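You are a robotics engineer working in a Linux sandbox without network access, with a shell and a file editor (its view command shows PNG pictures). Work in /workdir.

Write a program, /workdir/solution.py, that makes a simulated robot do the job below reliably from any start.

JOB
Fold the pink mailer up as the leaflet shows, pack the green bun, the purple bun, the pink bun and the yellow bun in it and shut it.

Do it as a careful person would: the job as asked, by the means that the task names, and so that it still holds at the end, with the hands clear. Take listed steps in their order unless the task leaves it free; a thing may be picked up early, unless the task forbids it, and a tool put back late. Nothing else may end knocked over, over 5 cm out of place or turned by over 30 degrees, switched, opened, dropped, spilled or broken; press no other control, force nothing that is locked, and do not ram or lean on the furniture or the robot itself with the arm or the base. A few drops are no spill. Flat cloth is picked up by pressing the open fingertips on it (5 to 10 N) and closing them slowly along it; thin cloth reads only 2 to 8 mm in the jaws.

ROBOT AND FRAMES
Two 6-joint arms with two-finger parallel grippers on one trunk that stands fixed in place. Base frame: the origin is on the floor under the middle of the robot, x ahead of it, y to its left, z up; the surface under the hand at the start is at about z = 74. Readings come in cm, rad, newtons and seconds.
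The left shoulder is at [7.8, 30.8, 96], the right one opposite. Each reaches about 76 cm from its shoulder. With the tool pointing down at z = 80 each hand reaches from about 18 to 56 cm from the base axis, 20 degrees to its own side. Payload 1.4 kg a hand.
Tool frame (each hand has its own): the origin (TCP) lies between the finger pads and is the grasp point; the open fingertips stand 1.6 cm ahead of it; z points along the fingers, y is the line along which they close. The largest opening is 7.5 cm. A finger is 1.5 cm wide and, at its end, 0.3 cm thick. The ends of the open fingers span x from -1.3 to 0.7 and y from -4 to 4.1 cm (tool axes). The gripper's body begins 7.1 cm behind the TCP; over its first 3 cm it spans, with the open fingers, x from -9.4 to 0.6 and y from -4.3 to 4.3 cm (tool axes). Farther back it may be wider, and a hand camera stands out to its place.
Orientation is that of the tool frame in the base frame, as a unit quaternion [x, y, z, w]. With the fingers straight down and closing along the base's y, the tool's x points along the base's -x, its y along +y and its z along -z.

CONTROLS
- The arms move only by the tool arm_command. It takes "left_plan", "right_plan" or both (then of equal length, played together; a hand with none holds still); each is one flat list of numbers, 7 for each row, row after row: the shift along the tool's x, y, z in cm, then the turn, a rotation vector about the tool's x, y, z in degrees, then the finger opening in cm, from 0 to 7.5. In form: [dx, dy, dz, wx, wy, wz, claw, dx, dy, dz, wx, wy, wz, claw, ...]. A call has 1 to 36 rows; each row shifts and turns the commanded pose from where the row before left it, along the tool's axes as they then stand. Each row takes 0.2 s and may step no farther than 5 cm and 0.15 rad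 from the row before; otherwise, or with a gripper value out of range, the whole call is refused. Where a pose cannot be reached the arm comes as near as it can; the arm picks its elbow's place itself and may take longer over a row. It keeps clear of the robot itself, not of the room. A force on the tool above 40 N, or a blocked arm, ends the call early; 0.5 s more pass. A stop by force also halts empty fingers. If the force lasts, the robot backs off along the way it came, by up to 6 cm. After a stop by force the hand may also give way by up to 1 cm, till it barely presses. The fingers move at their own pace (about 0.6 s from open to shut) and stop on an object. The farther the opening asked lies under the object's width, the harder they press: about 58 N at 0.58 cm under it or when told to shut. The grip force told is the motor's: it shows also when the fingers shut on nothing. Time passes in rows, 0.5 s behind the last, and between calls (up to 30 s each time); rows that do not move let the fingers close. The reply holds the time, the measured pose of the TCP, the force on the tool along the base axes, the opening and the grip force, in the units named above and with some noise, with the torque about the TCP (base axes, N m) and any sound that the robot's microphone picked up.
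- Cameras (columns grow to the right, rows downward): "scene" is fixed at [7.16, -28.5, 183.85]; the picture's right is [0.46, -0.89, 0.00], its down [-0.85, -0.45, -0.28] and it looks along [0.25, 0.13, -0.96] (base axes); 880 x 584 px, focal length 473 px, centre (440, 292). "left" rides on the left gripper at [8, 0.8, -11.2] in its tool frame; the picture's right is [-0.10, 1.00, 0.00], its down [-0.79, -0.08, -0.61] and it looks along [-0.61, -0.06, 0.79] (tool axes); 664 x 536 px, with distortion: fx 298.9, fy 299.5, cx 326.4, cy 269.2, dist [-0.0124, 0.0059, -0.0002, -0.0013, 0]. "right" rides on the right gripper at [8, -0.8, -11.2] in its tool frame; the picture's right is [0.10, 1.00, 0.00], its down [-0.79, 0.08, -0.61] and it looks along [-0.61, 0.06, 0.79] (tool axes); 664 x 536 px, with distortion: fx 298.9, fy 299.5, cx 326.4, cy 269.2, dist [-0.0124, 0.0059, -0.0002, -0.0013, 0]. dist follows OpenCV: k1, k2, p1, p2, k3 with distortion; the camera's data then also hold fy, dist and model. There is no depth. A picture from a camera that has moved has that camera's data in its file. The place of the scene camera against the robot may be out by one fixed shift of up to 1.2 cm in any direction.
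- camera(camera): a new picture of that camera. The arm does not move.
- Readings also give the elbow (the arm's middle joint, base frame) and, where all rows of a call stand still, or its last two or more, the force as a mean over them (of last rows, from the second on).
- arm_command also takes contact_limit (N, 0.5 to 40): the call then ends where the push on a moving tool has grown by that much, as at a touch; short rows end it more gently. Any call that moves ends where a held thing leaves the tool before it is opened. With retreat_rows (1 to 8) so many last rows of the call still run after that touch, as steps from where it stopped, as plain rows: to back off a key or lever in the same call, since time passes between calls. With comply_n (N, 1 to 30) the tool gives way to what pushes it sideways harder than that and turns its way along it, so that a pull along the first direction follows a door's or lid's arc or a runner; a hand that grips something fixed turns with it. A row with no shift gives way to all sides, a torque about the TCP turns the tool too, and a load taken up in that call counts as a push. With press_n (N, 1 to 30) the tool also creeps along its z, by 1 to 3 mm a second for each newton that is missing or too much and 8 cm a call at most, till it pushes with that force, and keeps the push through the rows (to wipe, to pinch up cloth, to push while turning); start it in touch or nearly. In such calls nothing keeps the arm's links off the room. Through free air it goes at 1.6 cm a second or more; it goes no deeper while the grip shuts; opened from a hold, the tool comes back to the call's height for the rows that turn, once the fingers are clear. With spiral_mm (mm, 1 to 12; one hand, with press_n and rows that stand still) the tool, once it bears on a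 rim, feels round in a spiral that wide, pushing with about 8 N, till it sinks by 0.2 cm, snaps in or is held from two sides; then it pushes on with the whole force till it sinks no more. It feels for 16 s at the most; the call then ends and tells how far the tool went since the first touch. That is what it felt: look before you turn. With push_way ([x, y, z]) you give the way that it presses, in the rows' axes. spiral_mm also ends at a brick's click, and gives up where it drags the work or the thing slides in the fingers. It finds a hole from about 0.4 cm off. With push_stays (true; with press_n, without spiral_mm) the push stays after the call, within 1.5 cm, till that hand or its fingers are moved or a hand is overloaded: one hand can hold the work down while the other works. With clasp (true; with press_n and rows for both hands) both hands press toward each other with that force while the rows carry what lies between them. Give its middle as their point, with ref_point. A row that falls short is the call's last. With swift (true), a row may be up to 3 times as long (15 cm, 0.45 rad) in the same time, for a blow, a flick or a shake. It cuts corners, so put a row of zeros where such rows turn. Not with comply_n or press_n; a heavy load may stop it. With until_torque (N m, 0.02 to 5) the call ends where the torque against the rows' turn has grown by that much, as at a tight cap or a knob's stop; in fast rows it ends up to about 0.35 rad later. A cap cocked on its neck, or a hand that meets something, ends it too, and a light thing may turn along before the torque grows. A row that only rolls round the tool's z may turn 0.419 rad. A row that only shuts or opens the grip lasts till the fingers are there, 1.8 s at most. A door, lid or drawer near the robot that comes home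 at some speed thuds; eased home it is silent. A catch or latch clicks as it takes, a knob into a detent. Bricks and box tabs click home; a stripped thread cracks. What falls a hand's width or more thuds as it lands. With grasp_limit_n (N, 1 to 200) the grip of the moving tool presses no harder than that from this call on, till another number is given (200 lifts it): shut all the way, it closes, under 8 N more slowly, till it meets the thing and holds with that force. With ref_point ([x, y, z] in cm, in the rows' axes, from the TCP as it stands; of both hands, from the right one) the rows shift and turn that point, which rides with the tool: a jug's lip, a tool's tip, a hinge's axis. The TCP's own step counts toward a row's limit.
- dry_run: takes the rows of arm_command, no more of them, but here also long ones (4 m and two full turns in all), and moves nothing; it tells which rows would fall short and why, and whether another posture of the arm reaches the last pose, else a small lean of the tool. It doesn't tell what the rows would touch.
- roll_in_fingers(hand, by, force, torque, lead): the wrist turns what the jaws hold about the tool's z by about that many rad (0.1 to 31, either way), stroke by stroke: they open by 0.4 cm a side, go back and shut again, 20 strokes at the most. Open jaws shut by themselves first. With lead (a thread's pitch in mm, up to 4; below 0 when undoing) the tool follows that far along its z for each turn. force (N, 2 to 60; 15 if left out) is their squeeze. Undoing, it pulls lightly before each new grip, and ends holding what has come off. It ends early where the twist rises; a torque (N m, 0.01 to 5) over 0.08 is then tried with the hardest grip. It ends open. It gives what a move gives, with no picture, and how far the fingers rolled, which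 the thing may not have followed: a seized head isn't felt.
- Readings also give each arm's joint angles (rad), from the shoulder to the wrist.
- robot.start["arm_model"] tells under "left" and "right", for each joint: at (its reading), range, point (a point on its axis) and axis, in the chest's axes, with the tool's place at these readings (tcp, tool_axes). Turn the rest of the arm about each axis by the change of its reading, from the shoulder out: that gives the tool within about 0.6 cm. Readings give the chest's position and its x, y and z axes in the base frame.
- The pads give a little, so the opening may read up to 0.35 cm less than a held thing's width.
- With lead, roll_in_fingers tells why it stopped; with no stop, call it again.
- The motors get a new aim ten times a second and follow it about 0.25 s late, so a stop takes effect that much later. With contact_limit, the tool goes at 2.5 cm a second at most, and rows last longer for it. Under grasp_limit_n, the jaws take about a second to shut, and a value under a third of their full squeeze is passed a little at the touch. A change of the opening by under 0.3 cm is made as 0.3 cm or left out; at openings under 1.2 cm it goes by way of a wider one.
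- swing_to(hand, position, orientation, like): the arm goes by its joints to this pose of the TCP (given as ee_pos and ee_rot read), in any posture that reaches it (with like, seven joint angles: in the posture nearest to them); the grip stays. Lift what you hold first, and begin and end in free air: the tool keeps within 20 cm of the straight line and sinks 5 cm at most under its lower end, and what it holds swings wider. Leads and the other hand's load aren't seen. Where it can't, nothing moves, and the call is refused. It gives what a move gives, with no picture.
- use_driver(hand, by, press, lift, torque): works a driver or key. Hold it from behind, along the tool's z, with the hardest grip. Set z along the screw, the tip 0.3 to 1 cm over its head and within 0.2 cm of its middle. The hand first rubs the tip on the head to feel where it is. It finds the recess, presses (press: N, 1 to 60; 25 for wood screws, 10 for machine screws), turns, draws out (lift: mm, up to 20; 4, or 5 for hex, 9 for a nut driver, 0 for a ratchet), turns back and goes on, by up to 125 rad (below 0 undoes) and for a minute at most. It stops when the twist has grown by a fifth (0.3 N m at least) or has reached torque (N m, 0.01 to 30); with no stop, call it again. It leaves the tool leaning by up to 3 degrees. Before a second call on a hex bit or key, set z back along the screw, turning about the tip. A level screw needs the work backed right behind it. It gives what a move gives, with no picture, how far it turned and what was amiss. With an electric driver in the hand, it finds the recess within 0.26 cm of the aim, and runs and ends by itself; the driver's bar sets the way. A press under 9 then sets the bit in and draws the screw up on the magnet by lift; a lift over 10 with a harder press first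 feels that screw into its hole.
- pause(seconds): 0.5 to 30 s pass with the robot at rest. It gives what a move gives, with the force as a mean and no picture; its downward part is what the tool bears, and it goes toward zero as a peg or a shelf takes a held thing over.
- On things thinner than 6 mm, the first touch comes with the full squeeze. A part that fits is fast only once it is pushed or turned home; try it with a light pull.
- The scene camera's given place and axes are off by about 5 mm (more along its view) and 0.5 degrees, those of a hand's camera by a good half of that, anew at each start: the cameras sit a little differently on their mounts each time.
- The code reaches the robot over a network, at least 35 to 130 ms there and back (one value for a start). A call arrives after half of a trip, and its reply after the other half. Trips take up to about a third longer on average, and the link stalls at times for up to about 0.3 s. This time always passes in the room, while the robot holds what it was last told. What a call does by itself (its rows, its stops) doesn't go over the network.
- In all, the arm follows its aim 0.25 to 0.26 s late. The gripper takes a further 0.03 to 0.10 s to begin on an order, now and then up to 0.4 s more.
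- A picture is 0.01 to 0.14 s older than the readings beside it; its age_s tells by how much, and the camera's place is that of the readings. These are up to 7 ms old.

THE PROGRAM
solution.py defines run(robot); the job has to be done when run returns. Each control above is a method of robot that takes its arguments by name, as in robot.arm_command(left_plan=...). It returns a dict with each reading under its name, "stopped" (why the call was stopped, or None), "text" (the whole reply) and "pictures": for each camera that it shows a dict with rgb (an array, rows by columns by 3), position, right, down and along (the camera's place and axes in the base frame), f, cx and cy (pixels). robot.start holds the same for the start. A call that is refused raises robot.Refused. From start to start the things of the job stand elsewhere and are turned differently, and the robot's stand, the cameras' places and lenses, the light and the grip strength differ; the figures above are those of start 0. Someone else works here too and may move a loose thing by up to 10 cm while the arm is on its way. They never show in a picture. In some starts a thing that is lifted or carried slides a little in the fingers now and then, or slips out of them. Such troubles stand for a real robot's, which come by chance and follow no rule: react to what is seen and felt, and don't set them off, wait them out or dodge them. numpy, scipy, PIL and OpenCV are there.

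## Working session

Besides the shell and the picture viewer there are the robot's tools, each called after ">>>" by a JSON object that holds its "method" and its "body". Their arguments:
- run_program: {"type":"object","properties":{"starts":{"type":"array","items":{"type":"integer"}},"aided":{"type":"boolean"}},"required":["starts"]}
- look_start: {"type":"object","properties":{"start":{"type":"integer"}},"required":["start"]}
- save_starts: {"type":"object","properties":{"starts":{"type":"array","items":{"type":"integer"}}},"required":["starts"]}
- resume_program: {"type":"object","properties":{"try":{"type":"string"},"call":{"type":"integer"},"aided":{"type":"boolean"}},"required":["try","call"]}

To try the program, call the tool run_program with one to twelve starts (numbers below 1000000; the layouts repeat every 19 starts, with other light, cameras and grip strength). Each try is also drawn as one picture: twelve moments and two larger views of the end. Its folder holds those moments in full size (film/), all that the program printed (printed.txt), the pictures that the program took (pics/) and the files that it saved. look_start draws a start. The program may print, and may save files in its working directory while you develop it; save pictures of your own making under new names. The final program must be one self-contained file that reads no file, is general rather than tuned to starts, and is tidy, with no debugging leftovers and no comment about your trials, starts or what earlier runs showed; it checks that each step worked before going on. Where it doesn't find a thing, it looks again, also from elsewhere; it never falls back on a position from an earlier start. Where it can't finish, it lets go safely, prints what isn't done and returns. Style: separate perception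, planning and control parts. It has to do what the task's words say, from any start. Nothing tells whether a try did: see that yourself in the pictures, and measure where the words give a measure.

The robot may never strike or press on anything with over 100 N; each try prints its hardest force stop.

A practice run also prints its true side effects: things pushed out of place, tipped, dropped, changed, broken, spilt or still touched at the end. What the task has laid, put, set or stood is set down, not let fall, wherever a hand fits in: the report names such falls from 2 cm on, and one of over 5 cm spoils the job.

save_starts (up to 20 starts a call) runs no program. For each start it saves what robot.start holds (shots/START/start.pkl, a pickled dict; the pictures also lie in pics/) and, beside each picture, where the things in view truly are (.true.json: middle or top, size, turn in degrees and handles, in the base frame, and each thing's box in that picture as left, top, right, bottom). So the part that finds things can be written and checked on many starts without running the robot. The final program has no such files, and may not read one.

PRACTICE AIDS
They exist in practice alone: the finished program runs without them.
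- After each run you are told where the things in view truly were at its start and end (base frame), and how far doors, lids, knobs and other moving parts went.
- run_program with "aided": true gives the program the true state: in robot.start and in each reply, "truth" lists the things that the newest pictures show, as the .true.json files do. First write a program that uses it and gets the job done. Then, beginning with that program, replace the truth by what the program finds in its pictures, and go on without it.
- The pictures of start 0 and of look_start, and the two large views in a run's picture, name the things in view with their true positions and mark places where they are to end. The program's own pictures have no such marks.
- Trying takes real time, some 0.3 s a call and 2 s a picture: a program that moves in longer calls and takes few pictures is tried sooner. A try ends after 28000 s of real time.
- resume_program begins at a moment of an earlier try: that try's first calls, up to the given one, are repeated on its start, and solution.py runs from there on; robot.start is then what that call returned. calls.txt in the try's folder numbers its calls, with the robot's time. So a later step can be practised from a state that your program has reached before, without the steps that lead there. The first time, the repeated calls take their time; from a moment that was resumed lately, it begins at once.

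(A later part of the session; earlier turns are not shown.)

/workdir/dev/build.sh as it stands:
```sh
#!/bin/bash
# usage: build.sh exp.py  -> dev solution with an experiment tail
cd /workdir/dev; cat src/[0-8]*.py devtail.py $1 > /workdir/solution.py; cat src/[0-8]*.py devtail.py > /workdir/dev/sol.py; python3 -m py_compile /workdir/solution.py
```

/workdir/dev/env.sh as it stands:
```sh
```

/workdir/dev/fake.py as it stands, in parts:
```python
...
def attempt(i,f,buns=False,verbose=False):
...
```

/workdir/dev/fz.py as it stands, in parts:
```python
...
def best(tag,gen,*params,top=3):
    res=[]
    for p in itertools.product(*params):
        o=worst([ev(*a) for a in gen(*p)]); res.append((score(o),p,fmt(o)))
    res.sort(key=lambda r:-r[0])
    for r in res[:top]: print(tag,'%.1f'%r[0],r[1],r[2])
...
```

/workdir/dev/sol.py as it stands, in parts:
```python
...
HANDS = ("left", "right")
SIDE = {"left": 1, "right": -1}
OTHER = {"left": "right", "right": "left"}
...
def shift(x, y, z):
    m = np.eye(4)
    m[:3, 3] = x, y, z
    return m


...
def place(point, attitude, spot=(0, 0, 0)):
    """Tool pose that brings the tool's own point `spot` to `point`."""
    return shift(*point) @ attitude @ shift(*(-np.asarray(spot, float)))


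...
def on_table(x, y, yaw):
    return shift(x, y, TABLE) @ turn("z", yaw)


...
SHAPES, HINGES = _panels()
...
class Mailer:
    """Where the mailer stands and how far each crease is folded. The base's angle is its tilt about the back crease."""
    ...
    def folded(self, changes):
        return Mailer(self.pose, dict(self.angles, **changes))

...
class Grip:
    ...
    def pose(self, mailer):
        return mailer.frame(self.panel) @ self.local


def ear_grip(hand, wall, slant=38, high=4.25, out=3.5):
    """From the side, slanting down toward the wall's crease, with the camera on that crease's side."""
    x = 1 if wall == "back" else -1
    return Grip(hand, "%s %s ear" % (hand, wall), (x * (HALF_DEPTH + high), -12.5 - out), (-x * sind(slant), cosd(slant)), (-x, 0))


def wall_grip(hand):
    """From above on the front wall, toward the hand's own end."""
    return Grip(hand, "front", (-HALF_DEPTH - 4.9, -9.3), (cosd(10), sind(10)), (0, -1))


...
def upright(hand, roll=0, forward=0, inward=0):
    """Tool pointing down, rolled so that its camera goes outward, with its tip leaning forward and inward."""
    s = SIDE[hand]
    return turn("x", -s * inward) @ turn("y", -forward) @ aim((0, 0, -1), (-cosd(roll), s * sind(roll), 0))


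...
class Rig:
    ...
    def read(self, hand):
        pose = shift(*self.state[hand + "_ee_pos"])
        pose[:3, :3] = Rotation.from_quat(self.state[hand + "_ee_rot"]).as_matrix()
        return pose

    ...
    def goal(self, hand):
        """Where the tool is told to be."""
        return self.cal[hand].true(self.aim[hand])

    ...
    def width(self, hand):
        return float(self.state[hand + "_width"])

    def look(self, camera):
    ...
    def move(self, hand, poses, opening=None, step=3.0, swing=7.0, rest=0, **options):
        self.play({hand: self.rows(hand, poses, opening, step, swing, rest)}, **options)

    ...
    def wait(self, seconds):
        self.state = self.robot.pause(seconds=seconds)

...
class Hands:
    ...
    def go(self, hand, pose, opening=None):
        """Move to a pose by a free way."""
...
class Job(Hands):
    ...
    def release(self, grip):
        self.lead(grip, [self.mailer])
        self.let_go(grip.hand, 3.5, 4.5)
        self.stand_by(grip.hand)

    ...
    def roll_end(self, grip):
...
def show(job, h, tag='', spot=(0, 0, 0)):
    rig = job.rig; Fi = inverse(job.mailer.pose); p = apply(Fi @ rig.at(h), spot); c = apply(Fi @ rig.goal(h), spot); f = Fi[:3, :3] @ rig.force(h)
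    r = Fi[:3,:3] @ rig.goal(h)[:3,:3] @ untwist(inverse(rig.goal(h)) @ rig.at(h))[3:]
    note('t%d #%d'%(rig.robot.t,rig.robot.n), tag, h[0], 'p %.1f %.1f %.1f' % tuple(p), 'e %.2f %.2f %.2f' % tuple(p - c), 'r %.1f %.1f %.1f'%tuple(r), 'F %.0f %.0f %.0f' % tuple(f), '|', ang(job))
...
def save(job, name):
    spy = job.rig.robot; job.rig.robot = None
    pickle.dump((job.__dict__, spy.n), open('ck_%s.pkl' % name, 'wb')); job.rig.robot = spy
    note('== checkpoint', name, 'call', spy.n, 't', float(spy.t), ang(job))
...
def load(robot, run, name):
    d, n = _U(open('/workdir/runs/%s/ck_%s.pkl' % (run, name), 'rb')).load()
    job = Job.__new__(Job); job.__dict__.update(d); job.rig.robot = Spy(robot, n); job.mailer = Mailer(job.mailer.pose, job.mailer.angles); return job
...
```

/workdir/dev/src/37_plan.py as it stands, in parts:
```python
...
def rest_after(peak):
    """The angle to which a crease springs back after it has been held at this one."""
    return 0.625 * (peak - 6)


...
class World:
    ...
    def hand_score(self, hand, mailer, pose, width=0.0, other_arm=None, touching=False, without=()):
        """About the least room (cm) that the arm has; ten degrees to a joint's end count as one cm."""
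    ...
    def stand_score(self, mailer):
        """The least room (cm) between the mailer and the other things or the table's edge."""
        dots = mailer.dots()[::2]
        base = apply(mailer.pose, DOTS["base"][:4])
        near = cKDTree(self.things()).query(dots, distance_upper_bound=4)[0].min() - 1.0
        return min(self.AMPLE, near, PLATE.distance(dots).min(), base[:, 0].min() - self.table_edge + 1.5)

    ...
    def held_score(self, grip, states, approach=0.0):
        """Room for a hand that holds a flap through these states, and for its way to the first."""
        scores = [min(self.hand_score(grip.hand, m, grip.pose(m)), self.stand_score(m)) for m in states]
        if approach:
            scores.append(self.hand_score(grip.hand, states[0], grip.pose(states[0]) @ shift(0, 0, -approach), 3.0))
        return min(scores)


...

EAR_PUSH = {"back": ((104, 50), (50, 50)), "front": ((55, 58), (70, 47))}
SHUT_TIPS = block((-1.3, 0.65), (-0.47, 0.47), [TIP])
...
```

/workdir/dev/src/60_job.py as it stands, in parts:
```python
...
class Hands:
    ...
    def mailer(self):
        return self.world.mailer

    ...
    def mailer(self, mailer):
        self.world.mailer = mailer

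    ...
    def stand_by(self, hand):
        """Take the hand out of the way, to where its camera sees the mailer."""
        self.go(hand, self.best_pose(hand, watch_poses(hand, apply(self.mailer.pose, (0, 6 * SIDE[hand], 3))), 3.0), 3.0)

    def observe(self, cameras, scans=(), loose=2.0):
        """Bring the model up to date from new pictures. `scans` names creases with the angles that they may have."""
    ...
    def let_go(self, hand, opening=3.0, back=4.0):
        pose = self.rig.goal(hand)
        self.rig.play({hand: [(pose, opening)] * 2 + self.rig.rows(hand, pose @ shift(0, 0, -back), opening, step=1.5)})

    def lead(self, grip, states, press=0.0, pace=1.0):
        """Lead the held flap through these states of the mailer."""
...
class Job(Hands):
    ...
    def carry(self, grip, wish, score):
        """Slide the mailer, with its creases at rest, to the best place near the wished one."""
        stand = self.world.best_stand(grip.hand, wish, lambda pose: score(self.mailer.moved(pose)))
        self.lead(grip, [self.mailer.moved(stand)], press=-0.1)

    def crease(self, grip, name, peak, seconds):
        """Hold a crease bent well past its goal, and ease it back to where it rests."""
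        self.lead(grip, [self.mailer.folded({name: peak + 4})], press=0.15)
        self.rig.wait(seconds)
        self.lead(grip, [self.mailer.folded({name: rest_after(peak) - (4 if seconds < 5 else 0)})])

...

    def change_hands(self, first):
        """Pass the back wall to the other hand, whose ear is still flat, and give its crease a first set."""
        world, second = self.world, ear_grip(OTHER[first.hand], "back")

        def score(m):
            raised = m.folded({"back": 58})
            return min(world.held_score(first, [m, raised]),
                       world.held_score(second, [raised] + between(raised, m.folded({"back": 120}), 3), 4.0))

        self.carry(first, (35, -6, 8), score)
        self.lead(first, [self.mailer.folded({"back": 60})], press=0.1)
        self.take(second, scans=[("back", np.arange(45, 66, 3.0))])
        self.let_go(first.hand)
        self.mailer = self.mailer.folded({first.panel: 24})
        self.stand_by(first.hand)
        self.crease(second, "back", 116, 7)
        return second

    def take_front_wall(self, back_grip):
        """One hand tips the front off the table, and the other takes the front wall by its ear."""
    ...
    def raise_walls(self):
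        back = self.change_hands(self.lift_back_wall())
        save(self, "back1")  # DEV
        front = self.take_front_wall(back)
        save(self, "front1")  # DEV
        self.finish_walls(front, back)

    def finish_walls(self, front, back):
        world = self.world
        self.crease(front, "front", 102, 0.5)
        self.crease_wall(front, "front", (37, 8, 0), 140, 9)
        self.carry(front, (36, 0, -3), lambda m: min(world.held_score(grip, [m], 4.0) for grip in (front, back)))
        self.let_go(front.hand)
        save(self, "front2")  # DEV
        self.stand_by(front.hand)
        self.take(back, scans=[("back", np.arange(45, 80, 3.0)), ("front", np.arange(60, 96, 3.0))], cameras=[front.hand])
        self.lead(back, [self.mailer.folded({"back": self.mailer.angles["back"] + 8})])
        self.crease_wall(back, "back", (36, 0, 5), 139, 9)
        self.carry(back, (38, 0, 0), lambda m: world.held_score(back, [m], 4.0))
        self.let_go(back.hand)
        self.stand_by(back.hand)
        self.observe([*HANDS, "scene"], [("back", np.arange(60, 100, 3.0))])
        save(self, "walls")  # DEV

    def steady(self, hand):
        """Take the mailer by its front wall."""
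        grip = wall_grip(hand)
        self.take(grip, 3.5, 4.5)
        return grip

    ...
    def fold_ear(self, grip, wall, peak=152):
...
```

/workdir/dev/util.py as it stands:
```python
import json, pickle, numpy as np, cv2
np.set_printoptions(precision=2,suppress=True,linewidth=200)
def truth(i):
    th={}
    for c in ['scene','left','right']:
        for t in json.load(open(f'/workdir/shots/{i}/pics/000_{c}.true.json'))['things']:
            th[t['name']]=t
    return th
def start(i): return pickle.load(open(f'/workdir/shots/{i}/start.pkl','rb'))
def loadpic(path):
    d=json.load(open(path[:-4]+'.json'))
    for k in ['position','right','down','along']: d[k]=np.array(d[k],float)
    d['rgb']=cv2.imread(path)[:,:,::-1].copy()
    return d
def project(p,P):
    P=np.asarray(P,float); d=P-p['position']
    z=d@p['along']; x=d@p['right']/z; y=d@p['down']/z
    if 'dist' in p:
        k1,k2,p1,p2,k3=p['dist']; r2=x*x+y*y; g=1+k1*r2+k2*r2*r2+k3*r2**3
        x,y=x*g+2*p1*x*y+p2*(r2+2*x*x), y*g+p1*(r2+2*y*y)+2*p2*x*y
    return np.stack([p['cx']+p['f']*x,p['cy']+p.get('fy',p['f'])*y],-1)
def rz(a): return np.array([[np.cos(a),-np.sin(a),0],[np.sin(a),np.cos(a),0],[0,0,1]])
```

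View /workdir/pics/m.png

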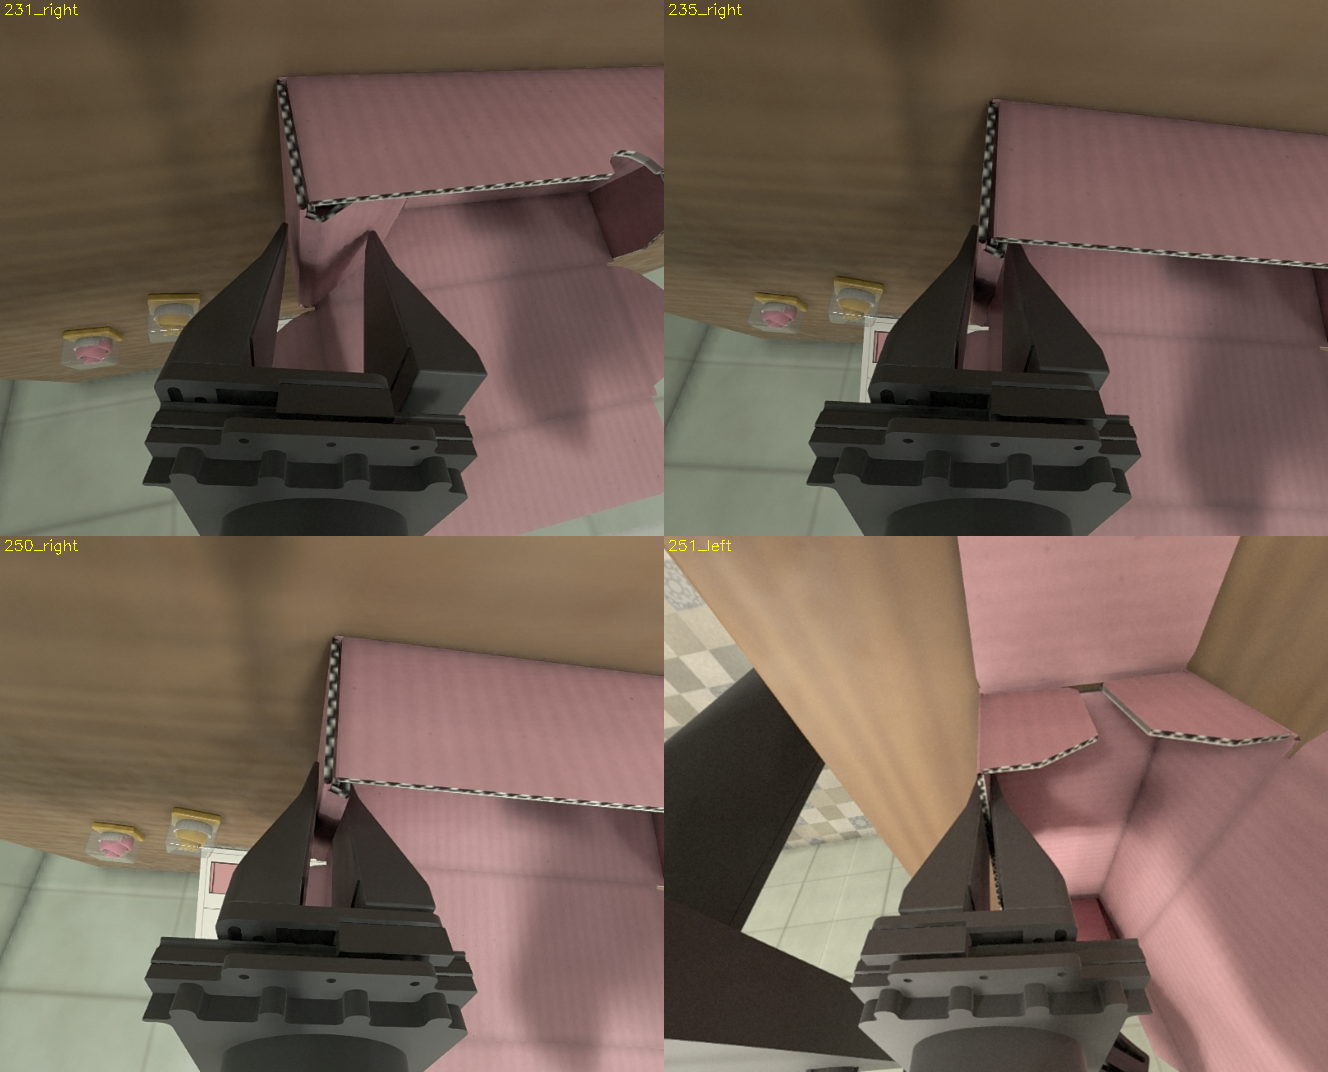

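```bash
cd /workdir/dev; . env.sh; cat fz.py; cat /tmp/k1.py; cat fake.py; nproc
```

```text
import sys; sys.path.insert(0,'/workdir/dev')
from sol import *
import itertools
LAY=pickle.load(open('/workdir/dev/layouts.pkl','rb'))
CAL={h:Calibration(h,np.eye(4)) for h in HANDS}
for c in CAL.values(): c.x[:]=0
NEAR=leaflet_dots(on_table(57,2,0))
def face(m,name,pt,ang,flip):
    z=np.array([cosd(ang),sind(ang),0]); return m.frame(name)@place((pt[0],pt[1],0.15),aim(z,np.cross((0,0,flip),z)))
def ear_grasp(m,side,wall,psi,R=9.4,Y=15.7):
    s=SIDE[side]; e=1 if wall=='back' else -1
    z=np.array([-e*sind(psi),-s*cosd(psi),0]); return m.frame(side+' '+wall+' ear')@place((e*R,s*Y,0.15),aim(z,(-e,0,0)))
def ev(h,m,pose,w=0.0,other=None,leaf=NEAR,held=True):
    q=CAL[h].joints_for(pose)
    if q is None: return {'j':-9,'jn':0}
    d=m.dots()
    if held: d=d[(apply(inverse(pose),d)[:,2]<-0.5)]
    ob=None if other is None or CAL[OTHER[h]].joints_for(other[0]) is None else whole_arm_balls(CAL[OTHER[h]].frames(CAL[OTHER[h]].joints_for(other[0])),other[1])
    g=Room(CAL[h],np.vstack([d,leaf]),ob).gaps(q,w); mj=np.degrees(np.minimum(q-JOINT_LOW,JOINT_HIGH-q))
    g['j']=mj.min()/10; g['jn']=mj.argmin()+1
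    md=m.dots(); g['cardplate']=PLATE.distance(md).min(); L=apply(inverse(on_table(57,2,0)@turn('y',LEAFLET_LEAN)),md); g['cardleaf']=(-L[:,0]).min() if leaf is NEAR else 9
    return g
def worst(es):
    o={}
    for e in es:
        for k,v in e.items():
            if k!='jn' and v<o.get(k,99):
                o[k]=v
                if k=='j': o['jn']=e['jn']
    return o
def score(o): return min(v+(0.5 if k=='hand' else 0) for k,v in o.items() if k!='jn')
def fmt(o): return ' '.join('%s %.1f'%(k+(str(o['jn']) if k=='j' else ''),v) for k,v in o.items() if k!='jn' and v<2.9)
def best(tag,gen,*params,top=3):
    res=[]
    for p in itertools.product(*params):
        o=worst([ev(*a) for a in gen(*p)]); res.append((score(o),p,fmt(o)))
    res.sort(key=lambda r:-r[0])
    for r in res[:top]: print(tag,'%.1f'%r[0],r[1],r[2])
def tipped(pose,a):
    h=shift(5.15,0,0); return pose@h@turn('y',a)@inverse(h)
from fake import *
def f(job):
    job.raise_walls()
    g=job.steady('right'); job.fold_ear(g,'back'); job.stand_by('left'); job.fold_ear(g,'front')
    job.stand_by('left'); job.release(g); g=job.steady('left'); job.fold_ear(g,'back'); job.stand_by('right'); job.fold_ear(g,'front'); job.stand_by('right')
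    job.raise_end(g); job.roll_end('right')
for i in map(int,sys.argv[1:]): attempt(i,f,verbose=len(sys.argv)==2)
"""Ideal kinematic stand-in for the robot: finds planning failures without the simulator."""
import sys, pickle, types, traceback
import sol
from sol import *
import util
LAY=pickle.load(open('/workdir/dev/layouts.pkl','rb'))
LOG=[]
def fnote(*a): LOG.append(' '.join('%.2f'%x if isinstance(x,float) else str(x) for x in a))
sol.note=fnote; sol.show=lambda *a,**k:None; sol.save=lambda job,name:fnote('==',name,'t %.0f'%job.rig.robot.t); sol.report=lambda *a:None
class Fake:
    Refused=RuntimeError
    def __init__(s,i):
        s.start=util.start(i%19); s.st=dict(s.start); s.t=0; s.n=0; s.pose={}
        for h in HANDS:
            p=shift(*s.st[h+'_ee_pos']); p[:3,:3]=Rotation.from_quat(s.st[h+'_ee_rot']).as_matrix(); s.pose[h]=p
    def arm_command(s,**k):
        for h in HANDS:
            if h+'_plan' not in k: continue
            R=np.reshape(k[h+'_plan'],(-1,7)); worst=99
            for r in R:
                if np.linalg.norm(r[:3])>5 or (np.linalg.norm(r[3:6])>8.59) or not 0<=r[6]<=7.5: fnote('!! bad row',r)
                s.pose[h]=s.pose[h]@twist(r); worst=min(worst,joint_margin(arm_joints(h,s.pose[h])))
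            if worst<2: fnote('!! joint margin',h,worst,[f.name for f in traceback.extract_stack()[-7:-2]])
            s.st[h+'_ee_pos']=s.pose[h][:3,3]; s.st[h+'_ee_rot']=Rotation.from_matrix(s.pose[h][:3,:3]).as_quat(); s.st[h+'_width']=max(R[-1,6],0.2)
        s.t+=0.2*len(R)+0.6; s.n+=1; s.st['stopped']=None; s.st['text']=''; return dict(s.st)
    def pause(s,seconds): s.t+=seconds; return dict(s.st)
def make(i,buns=True):
    job=Job(Fake(i)); box,leaf,edge=LAY[i%19]
    for c in job.rig.cal.values(): c.x[:]=0
    job.mailer=Mailer(box if np.ndim(box)==2 else on_table(*box)); job.world.leaflet=leaflet_dots(leaf); job.world.table_edge=edge
    if buns:
        for n,t in util.truth(i%19).items():
            if n.endswith(' bun') and 'goal' not in n: job.world.buns[n.split()[0]]=on_table(t['centre'][0],t['centre'][1],t['yaw'])
    job.rig.play({h: job.rig.rows(h, parked(h), 7.5, step=4) for h in HANDS})
    return job
def fobserve(self,cameras,scans=(),**k):
    for n,a in scans:
        if n.endswith('back ear') and max(a)<40: self.mailer=self.mailer.folded({n:13})
    self.rig.robot.pics=getattr(self.rig.robot,'pics',0)+len(cameras)
Hands.observe=fobserve
Rig.look=lambda s,c:None
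Rig.touch_down=lambda s,h,p:(s.move(h,p),0.0)[1]
def attempt(i,f,buns=False,verbose=False):
    LOG.clear(); t=time.time(); job=make(i,buns)
    try: f(job); res='ok'
    except Exception as e: res='FAIL '+repr(e)+' '+' '.join(x.name for x in traceback.extract_tb(e.__traceback__)[2:]); 
    low=[l for l in LOG if l.startswith(('!!','no way')) or (l.startswith(('stand','best pose')) and float(l.split()[-1])<0.3)]
    print(i,res,'t %.0f calls %d cpu %.0f'%(job.rig.robot.t,job.rig.robot.n,time.time()-t))
    for l in (LOG if verbose else low): print('    ',l[:230])
    return job
2
```

```bash
cd /workdir/dev; . env.sh; cat > /tmp/f1.py <<'E'
from fz import *
def held(g,m): return ('right',m,g.pose(m))
for front in (0,52):
  for peak in (144,156):
    def gen(x,y,yaw,sl,hi):
        g=ear_grip('right','back',sl,hi)
        m=Mailer(on_table(x,y,yaw),{'front':front,'left back ear':24})
        return [held(g,m.folded({'back':a})) for a in (75,110,peak)]
    best('back %d front %d'%(peak,front),gen,(32,36,40),(-6,0,6,12),(-10,5,20,35),(38,48),(4.25,4.8),top=4)
for back in (70,80):
  for peak in (112,124,136):
    def gen(x,y,yaw,sl,hi):
        g=ear_grip('right','front',sl,hi)
        m=Mailer(on_table(x,y,yaw),{'back':back,'right back ear':24})
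        return [held(g,m.folded({'front':a})) for a in (55,90,peak)]
    best('front %d back %d'%(peak,back),gen,(34,38),(-6,0,8),(-20,-10,0,10),(30,40),(4.25,),top=3)
E
time python3 /tmp/f1.py
```

```text
back 144 front 0 1.1 (36, -6, 5, 38, 4.8) table 1.1 stand 2.9 hand 0.8 j6 1.2
back 144 front 0 1.1 (40, 12, 5, 38, 4.8) table 1.1 hand 0.8 arm 2.9 j4 1.3
back 144 front 0 1.1 (40, 6, 5, 38, 4.8) table 1.1 hand 0.8 arm 2.0 j4 1.3
back 144 front 0 1.1 (40, 0, 5, 38, 4.8) table 1.1 hand 0.8 j4 1.9
back 156 front 0 0.1 (36, 0, 20, 48, 4.8) table 0.2 hand -0.3 arm 0.6 j4 0.1 cardplate 2.6
back 156 front 0 -0.0 (36, 6, 20, 48, 4.8) table 0.2 hand -0.3 arm 1.1 j3 -0.0 cardplate 2.6
back 156 front 0 -0.2 (36, 0, 20, 48, 4.25) table -0.1 hand -0.7 arm 0.5 j4 0.2 cardplate 2.6
back 156 front 0 -0.2 (36, 6, 20, 48, 4.25) table -0.1 hand -0.7 arm 0.9 j4 0.1 cardplate 2.6
back 144 front 52 1.1 (36, -6, 5, 38, 4.8) table 1.1 stand 2.9 hand 0.8 j6 1.2
back 144 front 52 1.1 (40, 12, 5, 38, 4.8) table 1.1 hand 0.8 arm 2.9 j4 1.3
back 144 front 52 1.1 (40, 6, 5, 38, 4.8) table 1.1 hand 0.8 arm 2.0 j4 1.3
back 144 front 52 1.1 (40, 0, 5, 38, 4.8) table 1.1 hand 0.8 j4 1.9
back 156 front 52 -0.2 (36, 0, 20, 48, 4.25) table -0.1 hand -0.7 arm 0.5 j4 0.2 cardplate 2.6
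back 156 front 52 -0.2 (36, 6, 20, 48, 4.25) table -0.1 hand -0.7 arm 0.9 j4 0.1 cardplate 2.6
back 156 front 52 -0.2 (36, -6, 20, 48, 4.25) table -0.1 hand -0.7 arm 2.7 j4 -0.1 cardplate 2.6
back 156 front 52 -0.3 (36, -6, 20, 48, 4.8) table 0.2 hand -0.8 arm 2.8 j4 -0.2 cardplate 2.6
front 112 back 70 1.7 (38, 8, 10, 40, 4.25) table 2.1 j3 1.7
front 112 back 70 1.6 (38, 0, 10, 40, 4.25) table 2.1 j3 1.6
front 112 back 70 0.9 (38, 8, 0, 40, 4.25) table 2.1 stand 1.5 j3 0.9
front 124 back 70 1.6 (38, 8, 10, 40, 4.25) table 2.1 hand 1.1 j4 1.7
front 124 back 70 0.9 (38, 8, 0, 40, 4.25) table 2.1 stand 1.5 hand 1.1 j3 0.9
front 124 back 70 0.9 (34, 8, 10, 40, 4.25) table 2.1 stand 1.9 hand 1.1 j3 0.9
front 136 back 70 0.0 (38, 8, 0, 40, 4.25) table 1.7 stand 1.5 hand -0.5 j3 0.9
front 136 back 70 0.0 (34, 8, 10, 40, 4.25) table 1.7 stand 1.9 hand -0.5 j4 0.8
front 136 back 70 0.0 (34, 0, 10, 40, 4.25) table 1.7 stand 1.9 hand -0.5 j4 0.1
front 112 back 80 1.7 (38, 8, 10, 40, 4.25) table 2.1 hand 2.2 j3 1.7
front 112 back 80 1.6 (38, 0, 10, 40, 4.25) table 2.1 hand 2.2 j3 1.6
front 112 back 80 0.9 (38, 8, 0, 40, 4.25) table 2.1 stand 1.5 hand 2.2 j3 0.9
front 124 back 80 0.3 (34, 0, 10, 30, 4.25) table 0.3 stand 2.5 hand 0.3 j6 0.7
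front 124 back 80 0.3 (34, 8, 10, 30, 4.25) table 0.3 stand 1.4 hand 0.3 j3 1.0
front 124 back 80 0.3 (38, 0, 0, 30, 4.25) table 0.3 stand 2.0 hand 0.3 j3 0.6
front 136 back 80 -0.2 (38, 0, 0, 30, 4.25) table -0.2 stand 2.0 hand -0.3 j3 0.6
front 136 back 80 -0.2 (34, 0, 10, 30, 4.25) table -0.2 stand 2.5 hand -0.3 j4 0.1
front 136 back 80 -0.2 (34, 8, 10, 30, 4.25) table -0.2 stand 1.4 hand -0.3 j3 1.0
real	0m3.629s
user	0m3.611s
sys	0m0.131s
```

```bash
cd /workdir/dev; . env.sh; cat > /tmp/f1.py <<'E'
from fz import *
def held(g,m): return ('right',m,g.pose(m))
for ear in (-14,-22,-30):
  for peak in (152,160):
    def gen(x,y,yaw,sl,hi):
        g=ear_grip('right','back',sl,hi)
        m=Mailer(on_table(x,y,yaw),{'left back ear':24})
        return [held(g,m.folded({'back':a,g.panel:e})) for a,e in ((60,0),(90,0),(120,0),(peak,ear))]
    best('back %d ear %d'%(peak,ear),gen,(34,37,40),(-6,0,6),(-5,5,15),(38,),(4.25,4.7),top=3)
for ear in (-14,-22,-30):
  for peak in (130,145):
    def gen(x,y,yaw,sl,hi):
        g=ear_grip('right','front',sl,hi)
        m=Mailer(on_table(x,y,yaw),{'back':82,'right back ear':24})
        return [held(g,m.folded({'front':a,g.panel:e})) for a,e in ((55,0),(100,0),(120,ear*0.6),(peak,ear))]
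    best('front %d ear %d'%(peak,ear),gen,(34,38),(-6,0,8),(-10,0,10,20),(34,40),(4.25,),top=3)
E
time python3 /tmp/f1.py; grep -h "truly, parts" ../runs/*/printed.txt | head -3; grep -rho "[a-z]*=-[1-9][0-9]*\.[0-9]" ../runs/*/log.txt | sort -t= -k2 -g | uniq | head
```

```text
back 152 ear -14 -0.4 (40, 0, -5, 38, 4.25) table 1.6 stand 1.8 hand -0.9 j4 1.1
back 152 ear -14 -0.4 (34, -6, -5, 38, 4.25) table 1.6 stand -0.3 hand -0.9 j4 0.5 cardplate 2.9
back 152 ear -14 -0.4 (34, -6, -5, 38, 4.7) table 1.8 stand -0.1 hand -0.9 j4 0.4 cardplate 2.9
back 160 ear -14 -0.4 (37, 0, 5, 38, 4.25) table 1.2 stand 1.8 hand -0.9 arm 2.1 j4 0.1
back 160 ear -14 -0.4 (37, 0, 5, 38, 4.7) table 1.3 stand 1.4 hand -0.9 arm 2.1 j4 -0.1
back 160 ear -14 -0.4 (40, -6, -5, 38, 4.25) table 1.2 stand 0.3 hand -0.9 j4 0.1
back 152 ear -22 -0.5 (34, 0, 5, 38, 4.25) table 1.9 stand 2.3 hand -1.0 j6 0.1 cardplate 2.9
back 152 ear -22 -0.5 (34, 0, -5, 38, 4.25) table 1.9 stand 0.9 hand -1.0 j3 0.7 cardplate 2.9
back 152 ear -22 -0.5 (34, 6, -5, 38, 4.25) table 1.9 stand 0.5 hand -1.0 j4 1.1 cardplate 2.9
back 160 ear -22 -0.5 (34, 0, 5, 38, 4.25) table 1.6 stand -0.0 hand -1.0 j6 0.0 cardplate 1.6
back 160 ear -22 -0.5 (40, 0, -5, 38, 4.25) table 1.6 stand 1.1 hand -1.0 j4 0.9
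back 160 ear -22 -0.5 (34, 6, 5, 38, 4.25) table 1.6 stand -0.1 hand -1.0 arm 1.9 j4 0.8 cardplate 1.6
back 152 ear -30 -0.5 (34, 6, -5, 38, 4.7) table 2.5 stand 2.1 hand -1.0 j3 1.4 cardplate 2.9
back 152 ear -30 -0.5 (37, 0, -5, 38, 4.7) table 2.5 hand -1.0 j6 0.7
back 152 ear -30 -0.5 (37, 6, -5, 38, 4.7) table 2.5 hand -1.0 j6 1.7
back 160 ear -30 -0.5 (34, 0, -5, 38, 4.7) table 2.1 stand 0.1 hand -1.0 j3 0.5 cardplate 1.6
back 160 ear -30 -0.5 (37, 0, -5, 38, 4.7) table 2.1 stand 0.8 hand -1.0 j6 0.6
back 160 ear -30 -0.5 (40, 0, -5, 38, 4.7) table 2.1 stand 1.9 hand -1.0 j6 0.4
front 130 ear -14 0.6 (38, 8, 0, 34, 4.25) table 1.2 stand 1.2 hand 0.1 j4 0.8
front 130 ear -14 0.6 (34, 0, 10, 34, 4.25) table 1.2 stand 2.3 hand 0.1 j3 1.1
front 130 ear -14 0.6 (38, -6, 0, 34, 4.25) table 1.2 stand 2.2 hand 0.1 j6 0.9
front 145 ear -14 -0.0 (38, 0, 10, 34, 4.25) table 1.2 hand -0.5 j4 0.3
front 145 ear -14 -0.0 (34, 0, 10, 34, 4.25) table 1.2 stand 2.3 hand -0.5 j3 1.1
front 145 ear -14 -0.0 (34, 8, 10, 34, 4.25) table 1.2 stand 2.1 hand -0.5 j3 0.9
front 130 ear -22 1.0 (38, 8, 20, 34, 4.25) table 1.2 hand 0.5 j6 2.0
front 130 ear -22 1.0 (34, 0, 10, 34, 4.25) table 1.2 stand 2.3 hand 0.5 j3 1.1
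front 130 ear -22 1.0 (34, 8, 20, 34, 4.25) table 1.2 hand 0.5 j3 2.3
front 145 ear -22 -0.1 (34, 0, 10, 34, 4.25) table 1.2 stand 2.3 hand -0.6 j3 1.1
front 145 ear -22 -0.1 (34, 8, 10, 34, 4.25) table 1.2 stand 2.1 hand -0.6 j3 0.9
front 145 ear -22 -0.1 (34, 8, 20, 34, 4.25) table 1.2 hand -0.6 j4 1.3
front 130 ear -30 0.9 (34, 8, 10, 34, 4.25) table 1.2 stand 2.1 hand 0.4 j3 0.9
front 130 ear -30 0.9 (34, 0, 10, 34, 4.25) table 1.2 stand 2.3 hand 0.4 j3 1.1
front 130 ear -30 0.9 (34, 8, 20, 34, 4.25) table 1.2 hand 0.4 j3 2.3
front 145 ear -30 -0.4 (34, 8, 20, 34, 4.25) table 1.2 hand -0.9 j3 2.3
front 145 ear -30 -0.4 (34, 0, 10, 34, 4.25) table 1.2 stand 2.3 hand -0.9 j3 1.1
front 145 ear -30 -0.4 (38, -6, 0, 34, 4.25) table 1.2 stand 2.2 hand -0.9 j6 0.9
lbe=-3.7
lfe=-2.9
lfe=-2.8
lbe=-2.7
lfe=-2.7
lfe=-2.4
llw=-2.4
llw=-2.3
rfe=-2.3
rfe=-2.2
real	0m2.490s
user	0m2.622s
sys	0m0.072s
```

```bash
cd /workdir/dev; . env.sh; python3 - <<'E'
def sub(f,a,b):
    s=open(f).read(); assert s.count(a)==1,(f,a,s.count(a)); open(f,'w').write(s.replace(a,b))
P='src/37_plan.py'; J='src/60_job.py'
sub(P,'''EAR_PUSH =''','''def crease_states(grip, mailer, peak):
    """On the way to a deep fold the held ear is bent back a little, which keeps the hand off the table."""
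    wall = HINGES[grip.panel][0]
    return [mailer.folded({wall: a, grip.panel: -14 * np.clip((a - peak + 40) / 40, 0, 1)}) for a in (90, peak - 32, peak - 16, peak)]


EAR_PUSH =''')
s=open(J).read()
i=s.index('    def crease(self'); j=s.index('    def change_hands')
s=s[:i]+'''    def crease(self, grip, wish, peak):
        """Hold a wall bent well past its goal, and ease it back to where it rests."""
        wall = HINGES[grip.panel][0]
        self.carry(grip, wish, lambda m: self.world.held_score(grip, [m] + crease_states(grip, m, peak + 4)))
        states = crease_states(grip, self.mailer, peak + 4)
        self.lead(grip, states, press=0.15)
        self.rig.look(OTHER[grip.hand])  # DEV
        show(self, grip.hand, "peak")  # DEV
        self.rig.wait(8)
        self.lead(grip, states[-2:0:-1] + [self.mailer.folded({wall: rest_after(peak), grip.panel: 0})])

'''+s[j:]
s=s.replace('''        self.crease(second, "back", 116, 7)
''','''        self.lead(second, [self.mailer.folded({"back": 75})], press=0.1)
        self.crease(second, (37, 0, 0), 153)
''')
i=s.index('    def finish_walls'); j=s.index('    def steady')
s=s[:i]+'''    def finish_walls(self, front):
        self.lead(front, [self.mailer.folded({"front": 75})], press=0.1)
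        self.crease(front, (36, 8, 10), 124)
        self.carry(front, (38, 0, 0), lambda m: self.world.held_score(front, [m], 4.0))
        self.let_go(front.hand)
        self.stand_by(front.hand)
        self.observe([*HANDS, "scene"], [("back", np.arange(60, 100, 3.0)), ("front", np.arange(55, 90, 3.0))])
        save(self, "walls")  # DEV

'''+s[j:]
s=s.replace("self.finish_walls(front, back)","self.finish_walls(front)")
open(J,'w').write(s)
sub(P,'''        scores = [min(self.hand_score(grip.hand, m, grip.pose(m)), self.stand_score(m)) for m in states]''','''        wing = [grip.hand + " wing"] * ("back" in grip.panel)
        scores = [min(self.hand_score(grip.hand, m, grip.pose(m), without=wing), self.stand_score(m)) for m in states]''')
E
cat > x1.py <<'E'
@guarded
def run(robot):
    job=load(robot,'030_start10','back1'); back=ear_grip('right','back')
    if abs(job.rig.width('right'))>1: back=ear_grip('left','back')
    job.crease(back,(37,0,0),153); save(job,'back1')
    front=job.take_front_wall(back); save(job,'front1')
    job.finish_walls(front)
E
./build.sh x1.py; cat > /tmp/k1.py <<'E'
from fake import *
def f(job):
    job.raise_walls()
    g=job.steady('right'); job.fold_ear(g,'back'); job.stand_by('left'); job.fold_ear(g,'front')
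for i in map(int,sys.argv[1:]): attempt(i,f,verbose=len(sys.argv)==2)
E
python3 /tmp/k1.py 10
```

```text
10 ok t 156 calls 58 cpu 5
     best pose left 2 1.33
     best pose left 0 1.50
     stand [ 41.    1.7 -16. ] [ 41.    1.7 -16. ] 1.24
     stand [35 -6  8] [35. -6.  8.] 1.50
     best pose right 1 1.49
     stand [37  0  0] [35.  8. 12.] 1.49
     == back1 t 69
     stand [ 36  -8 -22] [ 38. -10. -22.] 1.50
     best pose left 1 1.49
     == front1 t 86
     stand [36  8 10] [36.  8. 10.] 0.48
     stand [38  0  0] [38.  0.  0.] 1.50
     best pose right 0 1.50
     == walls t 110
     stand [38.  0.  0.] [38.  0.  0.] 1.50
     best pose left 0 1.50
     stand [38.  0.  0.] [38.  0.  0.] 1.50
```

>>> {"method": "resume_program", "body": {"try": "030_start10", "call": 52, "aided": true}}

```text
start 10: the program ran to its end; ended at 156 s after 27 calls; force stops 0; side effects: none; picture: runs/036_start10/film.png
truly, at the start (base frame, cm): pink mailer middle [41.0, 1.7, 74.1], turned -106.0 degrees; green bun middle [75.7, 27.8, 76.0], turned 62.0 degrees; pink mailer inside top [41.4, 1.6, 74.3], turned -106.0 degrees; purple bun middle [49.6, 37.4, 76.0], turned -148.0 degrees; pink bun middle [64.3, -37.5, 76.0], turned -14.0 degrees; yellow bun middle [57.8, -24.8, 76.0], turned -115.0 degrees; pink mailer right front ear middle [29.1, -10.2, 74.1], turned to -0.0 degrees (shut 90.0, open 0.0); pink mailer right outer wall middle [36.6, -13.7, 74.1], turned to -0.0 degrees (shut 90.0, open 0.0); pink mailer right wall top middle [35.6, -17.0, 74.1], turned to -0.0 degrees (shut 90.0, open 0.0); pink mailer right inner wall middle [34.7, -20.3, 74.1], turned to -0.0 degrees (shut 90.0, open 0.0); pink mailer front wall middle [33.1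, 4.0, 74.1], turned to 0.0 degrees (shut 90.0, open 0.0); pink mailer left front ear middle [37.3, 18.1, 74.1], turned to -0.0 degrees (shut 90.0, open 0.0); pink mailer right back ear middle [44.8, -14.7, 74.1], turned to 0.0 degrees (shut 90.0, open 0.0); pink mailer left outer wall middle [45.5, 17.1, 74.1], turned to -0.0 degrees (shut 90.0, open 0.0); pink mailer back wall middle [49.0, -0.6, 74.1], turned to -0.0 degrees (shut 90.0, open 0.0); pink mailer left wall top middle [46.4, 20.4, 74.1], turned to -0.0 degrees (shut 90.0, open 0.0)
truly, at the end (base frame, cm): pink mailer middle [38.6, 0.3, 74.1], turned -86.0 degrees; green bun middle [75.7, 27.8, 76.0], turned 62.0 degrees; pink mailer inside top [39.0, 0.3, 74.3], turned -86.0 degrees; purple bun middle [49.6, 37.4, 76.0], turned -148.0 degrees; pink bun middle [64.3, -37.5, 76.0], turned -14.0 degrees; yellow bun middle [57.8, -24.8, 76.0], turned -115.0 degrees; pink mailer right front ear middle [33.5, -14.8, 77.0], turned to -1.2 degrees (shut 90.0, open 0.0); pink mailer left front ear middle [31.7, 14.7, 77.0], turned to 0.9 degrees (shut 90.0, open 0.0); pink mailer left lid wing middle [45.9, 14.8, 85.0], turned to -1.4 degrees (shut 90.0, open 0.0); pink mailer right lid wing middle [47.6, -13.1, 85.0], turned to 0.0 degrees (shut 90.0, open 0.0); pink mailer left inner wall middle [37.1, 23.2, 74.2], turned to 0.2 degrees (shut 90.0, open 0.0); pink mailer left wall top middle [37.4, 19.8, 74.2], turned to 0.4 degrees (shut 90.0, open 0.0); pink mailer right inner wall middle [40.0, -22.5, 74.4], turned to 1.1 degrees (shut 90.0, open 0.0); pink mailer right wall top middle [39.8, -19.1, 74.2], turned to 1.0 degrees (shut 90.0, open 0.0); pink mailer right outer wall middle [39.6, -15.7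, 74.2], turned to 0.7 degrees (shut 90.0, open 0.0); pink mailer left outer wall middle [37.6, 16.3, 74.2], turned to 0.0 degrees (shut 90.0, open 0.0)
truly, parts that move: pink mailer right front ear turns from 90 (shut) to 0 (open) degrees: -0 at the start, -10.4 to 1.1 on the way, -1.2 at the end; pink mailer right outer wall turns from 90 (shut) to 0 (open) degrees: -0 at the start, -0 to 1.8 on the way, 0.7 at the end; pink mailer right wall top turns from 90 (shut) to 0 (open) degrees: -0 at the start, -0 to 1 on the way, 1 at the end; pink mailer right inner wall turns from 90 (shut) to 0 (open) degrees: -0 at the start, -0 to 1.1 on the way, 1.1 at the end; pink mailer front wall turns from 90 (shut) to 0 (open) degrees: 0 at the start, 0 to 125.2 on the way, 73.5 at the end; pink mailer left front ear turns from 90 (shut) to 0 (open) degrees: -0 at the start, -0 to 5.1 on the way, 0.9 at the end; pink mailer right back ear turns from 90 (shut) to 0 (open) degrees: 0 at the start, -2.8 to 35 on the way, -2.6 at the end; pink mailer left outer wall turns from 90 (shut) to 0 (open) degrees: -0 at the start, -0 to 6.1 on the way, 0 at the end
```

```bash
cd /workdir; d=$(ls -d runs/* | tail -1); echo $d; grep -v '^cal' $d/log.txt | cut -c1-250; ls $d/pics | grep png | tr '\n' ' '
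```

```text
runs/036_start10
stand [37  0  0] [39.  4.  0.] 1.50
t93 #53 led w 0.20 l p 6.9 15.8 4.5 e 0.17 -0.16 0.29 r 0.1 0.2 0.1 F 0 -0 1 | (40.1 -4.8 -2 tilt1) bw=67.6 fw=0.9 lfe=1.3 llw=-1.6
t98 #54 led w 0.34 l p 1.6 14.4 4.4 e 0.01 -1.46 1.99 r -6.4 -1.1 -3.1 F -4 3 14 | (39.4 -6.2 -5 tilt13) bw=141.4 fw=13.3 lbe=-7.6 lfe=1.4 llw=-5.5 low=2.5 l=2.1
t98 #55 peak l p 1.6 14.4 4.4 e 0.01 -1.46 1.99 r -6.4 -1.1 -3.1 F -4 3 14 | (39.4 -6.2 -5 tilt13) bw=141.6 fw=13.2 lbe=-7.8 lfe=1.4 llw=-5.6 low=2.5 l=2.1
t110 #57 led w 0.20 l p 5.1 15.8 4.6 e 0.05 -0.22 0.16 r -0.4 -0.3 -0.2 F 0 -1 -1 | (40.5 -5.1 0) bw=92.1 fw=1.1 lfe=1.3 llw=-1.1 l=1.5
== checkpoint back1 call 57 t 110.60 (40.5 -5.1 0) bw=92.1 fw=1.1 lfe=1.3 llw=-1.1 l=1.5
stand [ 36  -8 -22] [ 36. -12. -25.] 1.40
t114 #58 led w 0.20 l p 4.9 15.9 4.6 e -0.15 -0.12 0.07 r -0.2 0.5 0.4 F 0 1 -0 | (38.3 11.0 28) bw=91.2 fw=1.0 lbe=-3.0 lfe=1.2 llw=-1.5 l=0.9
t117 #59 led w 0.20 l p 7.6 15.7 3.9 e 0.19 -0.29 0.22 r -0.9 -0.4 0.3 F -1 -1 0 | (38.4 11.0 26 tilt15) bw=74.1 fw=1.0 lbe=-1.8 lfe=1.2 llw=-1.5 l=0.9
t120 #62 see rs 36.62 11.20 25.8 moved [ 0.22 -0.99  0.79] share 0.71/267 b=15 b=76 l=-3 lw=-5 rbe=24 | (38.4 11.0 26 tilt15) lbe=-1.6 lfe=1.2 llw=-1.5 rfe=0.9 riw=1.1 rwt=1.0
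t124 #64 pinch 0.20 r p -8.7 -15.8 4.4 e 0.06 0.20 0.52 r -0.8 -1.4 0.6 F -1 -1 2 | (38.4 11.1 26 tilt14) lbe=-1.6 lfe=1.2 llw=-1.5 rfe=0.9 riw=1.1 rwt=1.0
best pose left 1 1.49
t130 #67 led w 0.20 r p -6.6 -15.6 4.7 e 1.00 0.37 1.06 r 0.3 -4.9 1.8 F -0 -2 3 | (38.8 11.6 28 tilt7) bw=73.5 fw=42.0 lfe=1.2 llw=-1.5 rbe=-2.8 riw=1.1 row=1.8 rwt=1.0
== checkpoint front1 call 67 t 130.50 (38.8 11.6 28 tilt7) bw=73.5 fw=42.0 lfe=1.2 llw=-1.5 rbe=-2.8 riw=1.1 row=1.8 rwt=1.0
t132 #68 led w 0.20 r p -5.3 -15.8 4.8 e 0.96 0.23 0.67 r 1.2 -3.8 1.3 F -0 0 3 | (38.7 11.5 28 tilt4) bw=73.5 fw=66.8 llw=-1.5 l=0.9 rbe=-2.8 rfe=-1.5 riw=1.1 row=1.5 rwt=1.0
stand [36  8 10] [36.  8. 10.] 0.74
t134 #69 led w 0.20 r p -5.6 -15.4 5.1 e 0.62 0.65 0.76 r 1.9 -3.1 2.1 F 1 0 1 | (36.1 8.9 18 tilt5) bw=73.6 fw=66.0 llw=-1.5 l=0.8 rbe=-2.8 rfe=-6.6 riw=1.1 row=0.9 rwt=1.0
t137 #70 led w 0.20 r p -2.7 -15.4 4.2 e 0.54 0.45 0.35 r 2.0 -2.0 0.4 F 1 1 2 | (38.5 8.2 8 tilt1) bw=73.8 fw=125.0 llw=-1.4 rbe=-2.6 rfe=-10.4 riw=1.1 row=0.8 rwt=1.0
t137 #71 peak r p -2.7 -15.4 4.2 e 0.54 0.45 0.35 r 2.0 -2.0 0.4 F 1 1 2 | (38.5 8.2 8 tilt1) bw=73.8 fw=125.0 llw=-1.4 rbe=-2.6 rfe=-10.4 riw=1.1 row=0.8 rwt=1.0
t149 #73 led w 0.20 r p -6.3 -15.8 4.4 e -0.01 0.16 0.18 r 0.5 0.1 0.3 F -1 -0 3 | (37.7 7.6 9 tilt1) bw=74.7 fw=73.9 llw=-1.4 rbe=-2.6 rfe=1.1 riw=1.1 row=1.1 rwt=1.0
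stand [38  0  0] [38.  0.  0.] 1.50
t151 #74 led w 0.20 r p -6.4 -15.7 4.4 e -0.04 0.31 0.05 r 0.6 0.0 0.7 F -0 0 -0 | (38.6 0.4 4) bw=74.3 fw=73.6 rbe=-2.6 rfe=-3.0 riw=1.1 rwt=1.0
best pose right 0 1.50
t155 #79 see lrs 37.18 0.52 3.5 moved [-0.82  0.52  3.53] share 0.66/634 f=73 b=73 lbe=-3 rbe=22 | (38.6 0.3 4) lfe=0.9 llw=-1.4 rfe=-1.2 riw=1.1 rwt=1.0
== checkpoint walls call 79 t 155.60 (38.6 0.3 4) lfe=0.9 llw=-1.4 rfe=-1.2 riw=1.1 rwt=1.0
073_right.png 081_right.png 082_scene.png 093_left.png 101_left.png 102_right.png 103_scene.png 
```

```bash
cd /workdir/dev; . env.sh; cat > x1.py <<'E'
def ears_pose(hand,m,z): return m.pose@place((-0.3,SIDE[hand]*12.5,z),upright(hand,0,35,0))
@guarded
def run(robot):
    job=load(robot,'034_start10','straight'); g=wall_grip('left'); rig=job.rig; h='left'
    job.release(g); job.mailer=job.mailer.folded({'front':82})
    job.go(h,ears_pose(h,job.mailer,3.3)@shift(0,0,-6),3.0); job.observe([h,'right'],[('front',np.arange(72,90,2.))])
    rig.move(h,[ears_pose(h,job.mailer,3.3)@shift(0,0,-6),ears_pose(h,job.mailer,3.3)],step=1.5); rig.look(h); show(job,h,'around')
    rig.move(h,rig.goal(h),0.0,rest=5,grasp_limit_n=6); rig.look('right'); show(job,h,'pinched w %.2f g %.1f'%(rig.width(h),rig.state[h+'_grasp_force']))
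    for z in (2.9,2.5,2.1):
        rig.move(h,ears_pose(h,job.mailer,z),rest=1,holding=False); rig.look('right'); show(job,h,'down w %.2f g %.1f'%(rig.width(h),rig.state[h+'_grasp_force']))
    rig.move(h,rig.goal(h),0.0,rest=3,grasp_limit_n=200); rig.look('right'); show(job,h,'tight w %.2f g %.1f'%(rig.width(h),rig.state[h+'_grasp_force']))
    job.mailer=job.mailer.folded({'front':90,'back':90}); save(job,'both')
    job.present=lambda *a:None
    job.roll_end(g); del job.present; save(job,'roll1')
    job.let_go('right',3.5,6); job.stand_by('right'); job.rig.look('right'); show(job,'right')
E
./build.sh x1.py
```

```text
(no output)
```

>>> {"method": "resume_program", "body": {"try": "034_start10", "call": 175, "aided": true}}

```text
start 10: the program ran to its end; ended at 387 s after 36 calls; force stops 0; side effects: bun mailer left front ear is still touched; bun mailer left back ear is still touched; picture: runs/037_start10/film.png
truly, at the start (base frame, cm): pink mailer middle [41.0, 1.7, 74.1], turned -106.0 degrees; green bun middle [75.7, 27.8, 76.0], turned 62.0 degrees; pink mailer inside top [41.4, 1.6, 74.3], turned -106.0 degrees; purple bun middle [49.6, 37.4, 76.0], turned -148.0 degrees; pink bun middle [64.3, -37.5, 76.0], turned -14.0 degrees; yellow bun middle [57.8, -24.8, 76.0], turned -115.0 degrees; pink mailer right front ear middle [29.1, -10.2, 74.1], turned to -0.0 degrees (shut 90.0, open 0.0); pink mailer right outer wall middle [36.6, -13.7, 74.1], turned to -0.0 degrees (shut 90.0, open 0.0); pink mailer right wall top middle [35.6, -17.0, 74.1], turned to -0.0 degrees (shut 90.0, open 0.0); pink mailer right inner wall middle [34.7, -20.3, 74.1], turned to -0.0 degrees (shut 90.0, open 0.0); pink mailer front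 wall middle [33.1, 4.0, 74.1], turned to 0.0 degrees (shut 90.0, open 0.0); pink mailer left front ear middle [37.3, 18.1, 74.1], turned to -0.0 degrees (shut 90.0, open 0.0); pink mailer right back ear middle [44.8, -14.7, 74.1], turned to 0.0 degrees (shut 90.0, open 0.0); pink mailer left outer wall middle [45.5, 17.1, 74.1], turned to -0.0 degrees (shut 90.0, open 0.0); pink mailer back wall middle [49.0, -0.6, 74.1], turned to -0.0 degrees (shut 90.0, open 0.0); pink mailer left wall top middle [46.4, 20.4, 74.1], turned to -0.0 degrees (shut 90.0, open 0.0)
truly, at the end (base frame, cm): pink mailer middle [41.3, 2.2, 74.1], turned -96.0 degrees; green bun middle [75.7, 27.8, 76.0], turned 62.0 degrees; pink mailer inside top [41.7, 2.1, 74.3], turned -96.0 degrees; purple bun middle [49.6, 37.4, 76.0], turned -148.0 degrees; pink bun middle [64.3, -37.5, 76.0], turned -14.0 degrees; yellow bun middle [57.8, -24.8, 76.0], turned -115.0 degrees; pink mailer left front ear middle [39.7, 14.9, 77.2], turned to 91.2 degrees (shut 90.0, open 0.0); pink mailer left back ear middle [45.8, 14.2, 77.4], turned to 91.0 degrees (shut 90.0, open 0.0); pink mailer left outer wall middle [43.0, 18.1, 74.2], turned to 0.5 degrees (shut 90.0, open 0.0); pink mailer left wall top middle [43.3, 21.6, 74.2], turned to 1.0 degrees (shut 90.0, open 0.0); pink mailer left inner wall middle [43.7, 24.9, 74.3], turned to 0.2 degrees (shut 90.0, open 0.0); pink mailer left lid wing middle [49.0, 15.5, 85.4], turned to 0.3 degrees (shut 90.0, open 0.0); pink mailer front wall middle [36.1, 2.7, 77.3], turned to 89.6 degrees (shut 90.0, open 0.0); pink mailer back wall middle [46.7, 1.6, 77.3], turned to 84.1 degrees (shut 90.0, open 0.0); pink mailer lid middle [47.5, 1.5, 85.4], turned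 to 0.4 degrees (shut 90.0, open 0.0); pink mailer tuck flap middle [48.3, 1.4, 93.1], turned to -0.1 degrees (shut 90.0, open 0.0)
truly, parts that move: pink mailer right front ear turns from 90 (shut) to 0 (open) degrees: -0 at the start, -0 to 94.3 on the way, 89.7 at the end; pink mailer right outer wall turns from 90 (shut) to 0 (open) degrees: -0 at the start, -0 to 90.5 on the way, 62.4 at the end; pink mailer right wall top turns from 90 (shut) to 0 (open) degrees: -0 at the start, -0 to 92.8 on the way, 57.7 at the end; pink mailer right inner wall turns from 90 (shut) to 0 (open) degrees: -0 at the start, -0 to 76.1 on the way, 43.7 at the end; pink mailer front wall turns from 90 (shut) to 0 (open) degrees: 0 at the start, 0 to 89.6 on the way, 89.6 at the end; pink mailer left front ear turns from 90 (shut) to 0 (open) degrees: -0 at the start, -0 to 91.2 on the way, 91.2 at the end; pink mailer right back ear turns from 90 (shut) to 0 (open) degrees: 0 at the start, 0 to 91.2 on the way, 86.3 at the end; pink mailer left outer wall turns from 90 (shut) to 0 (open) degrees: -0 at the start, -0 to 0.5 on the way, 0.5 at the end
```

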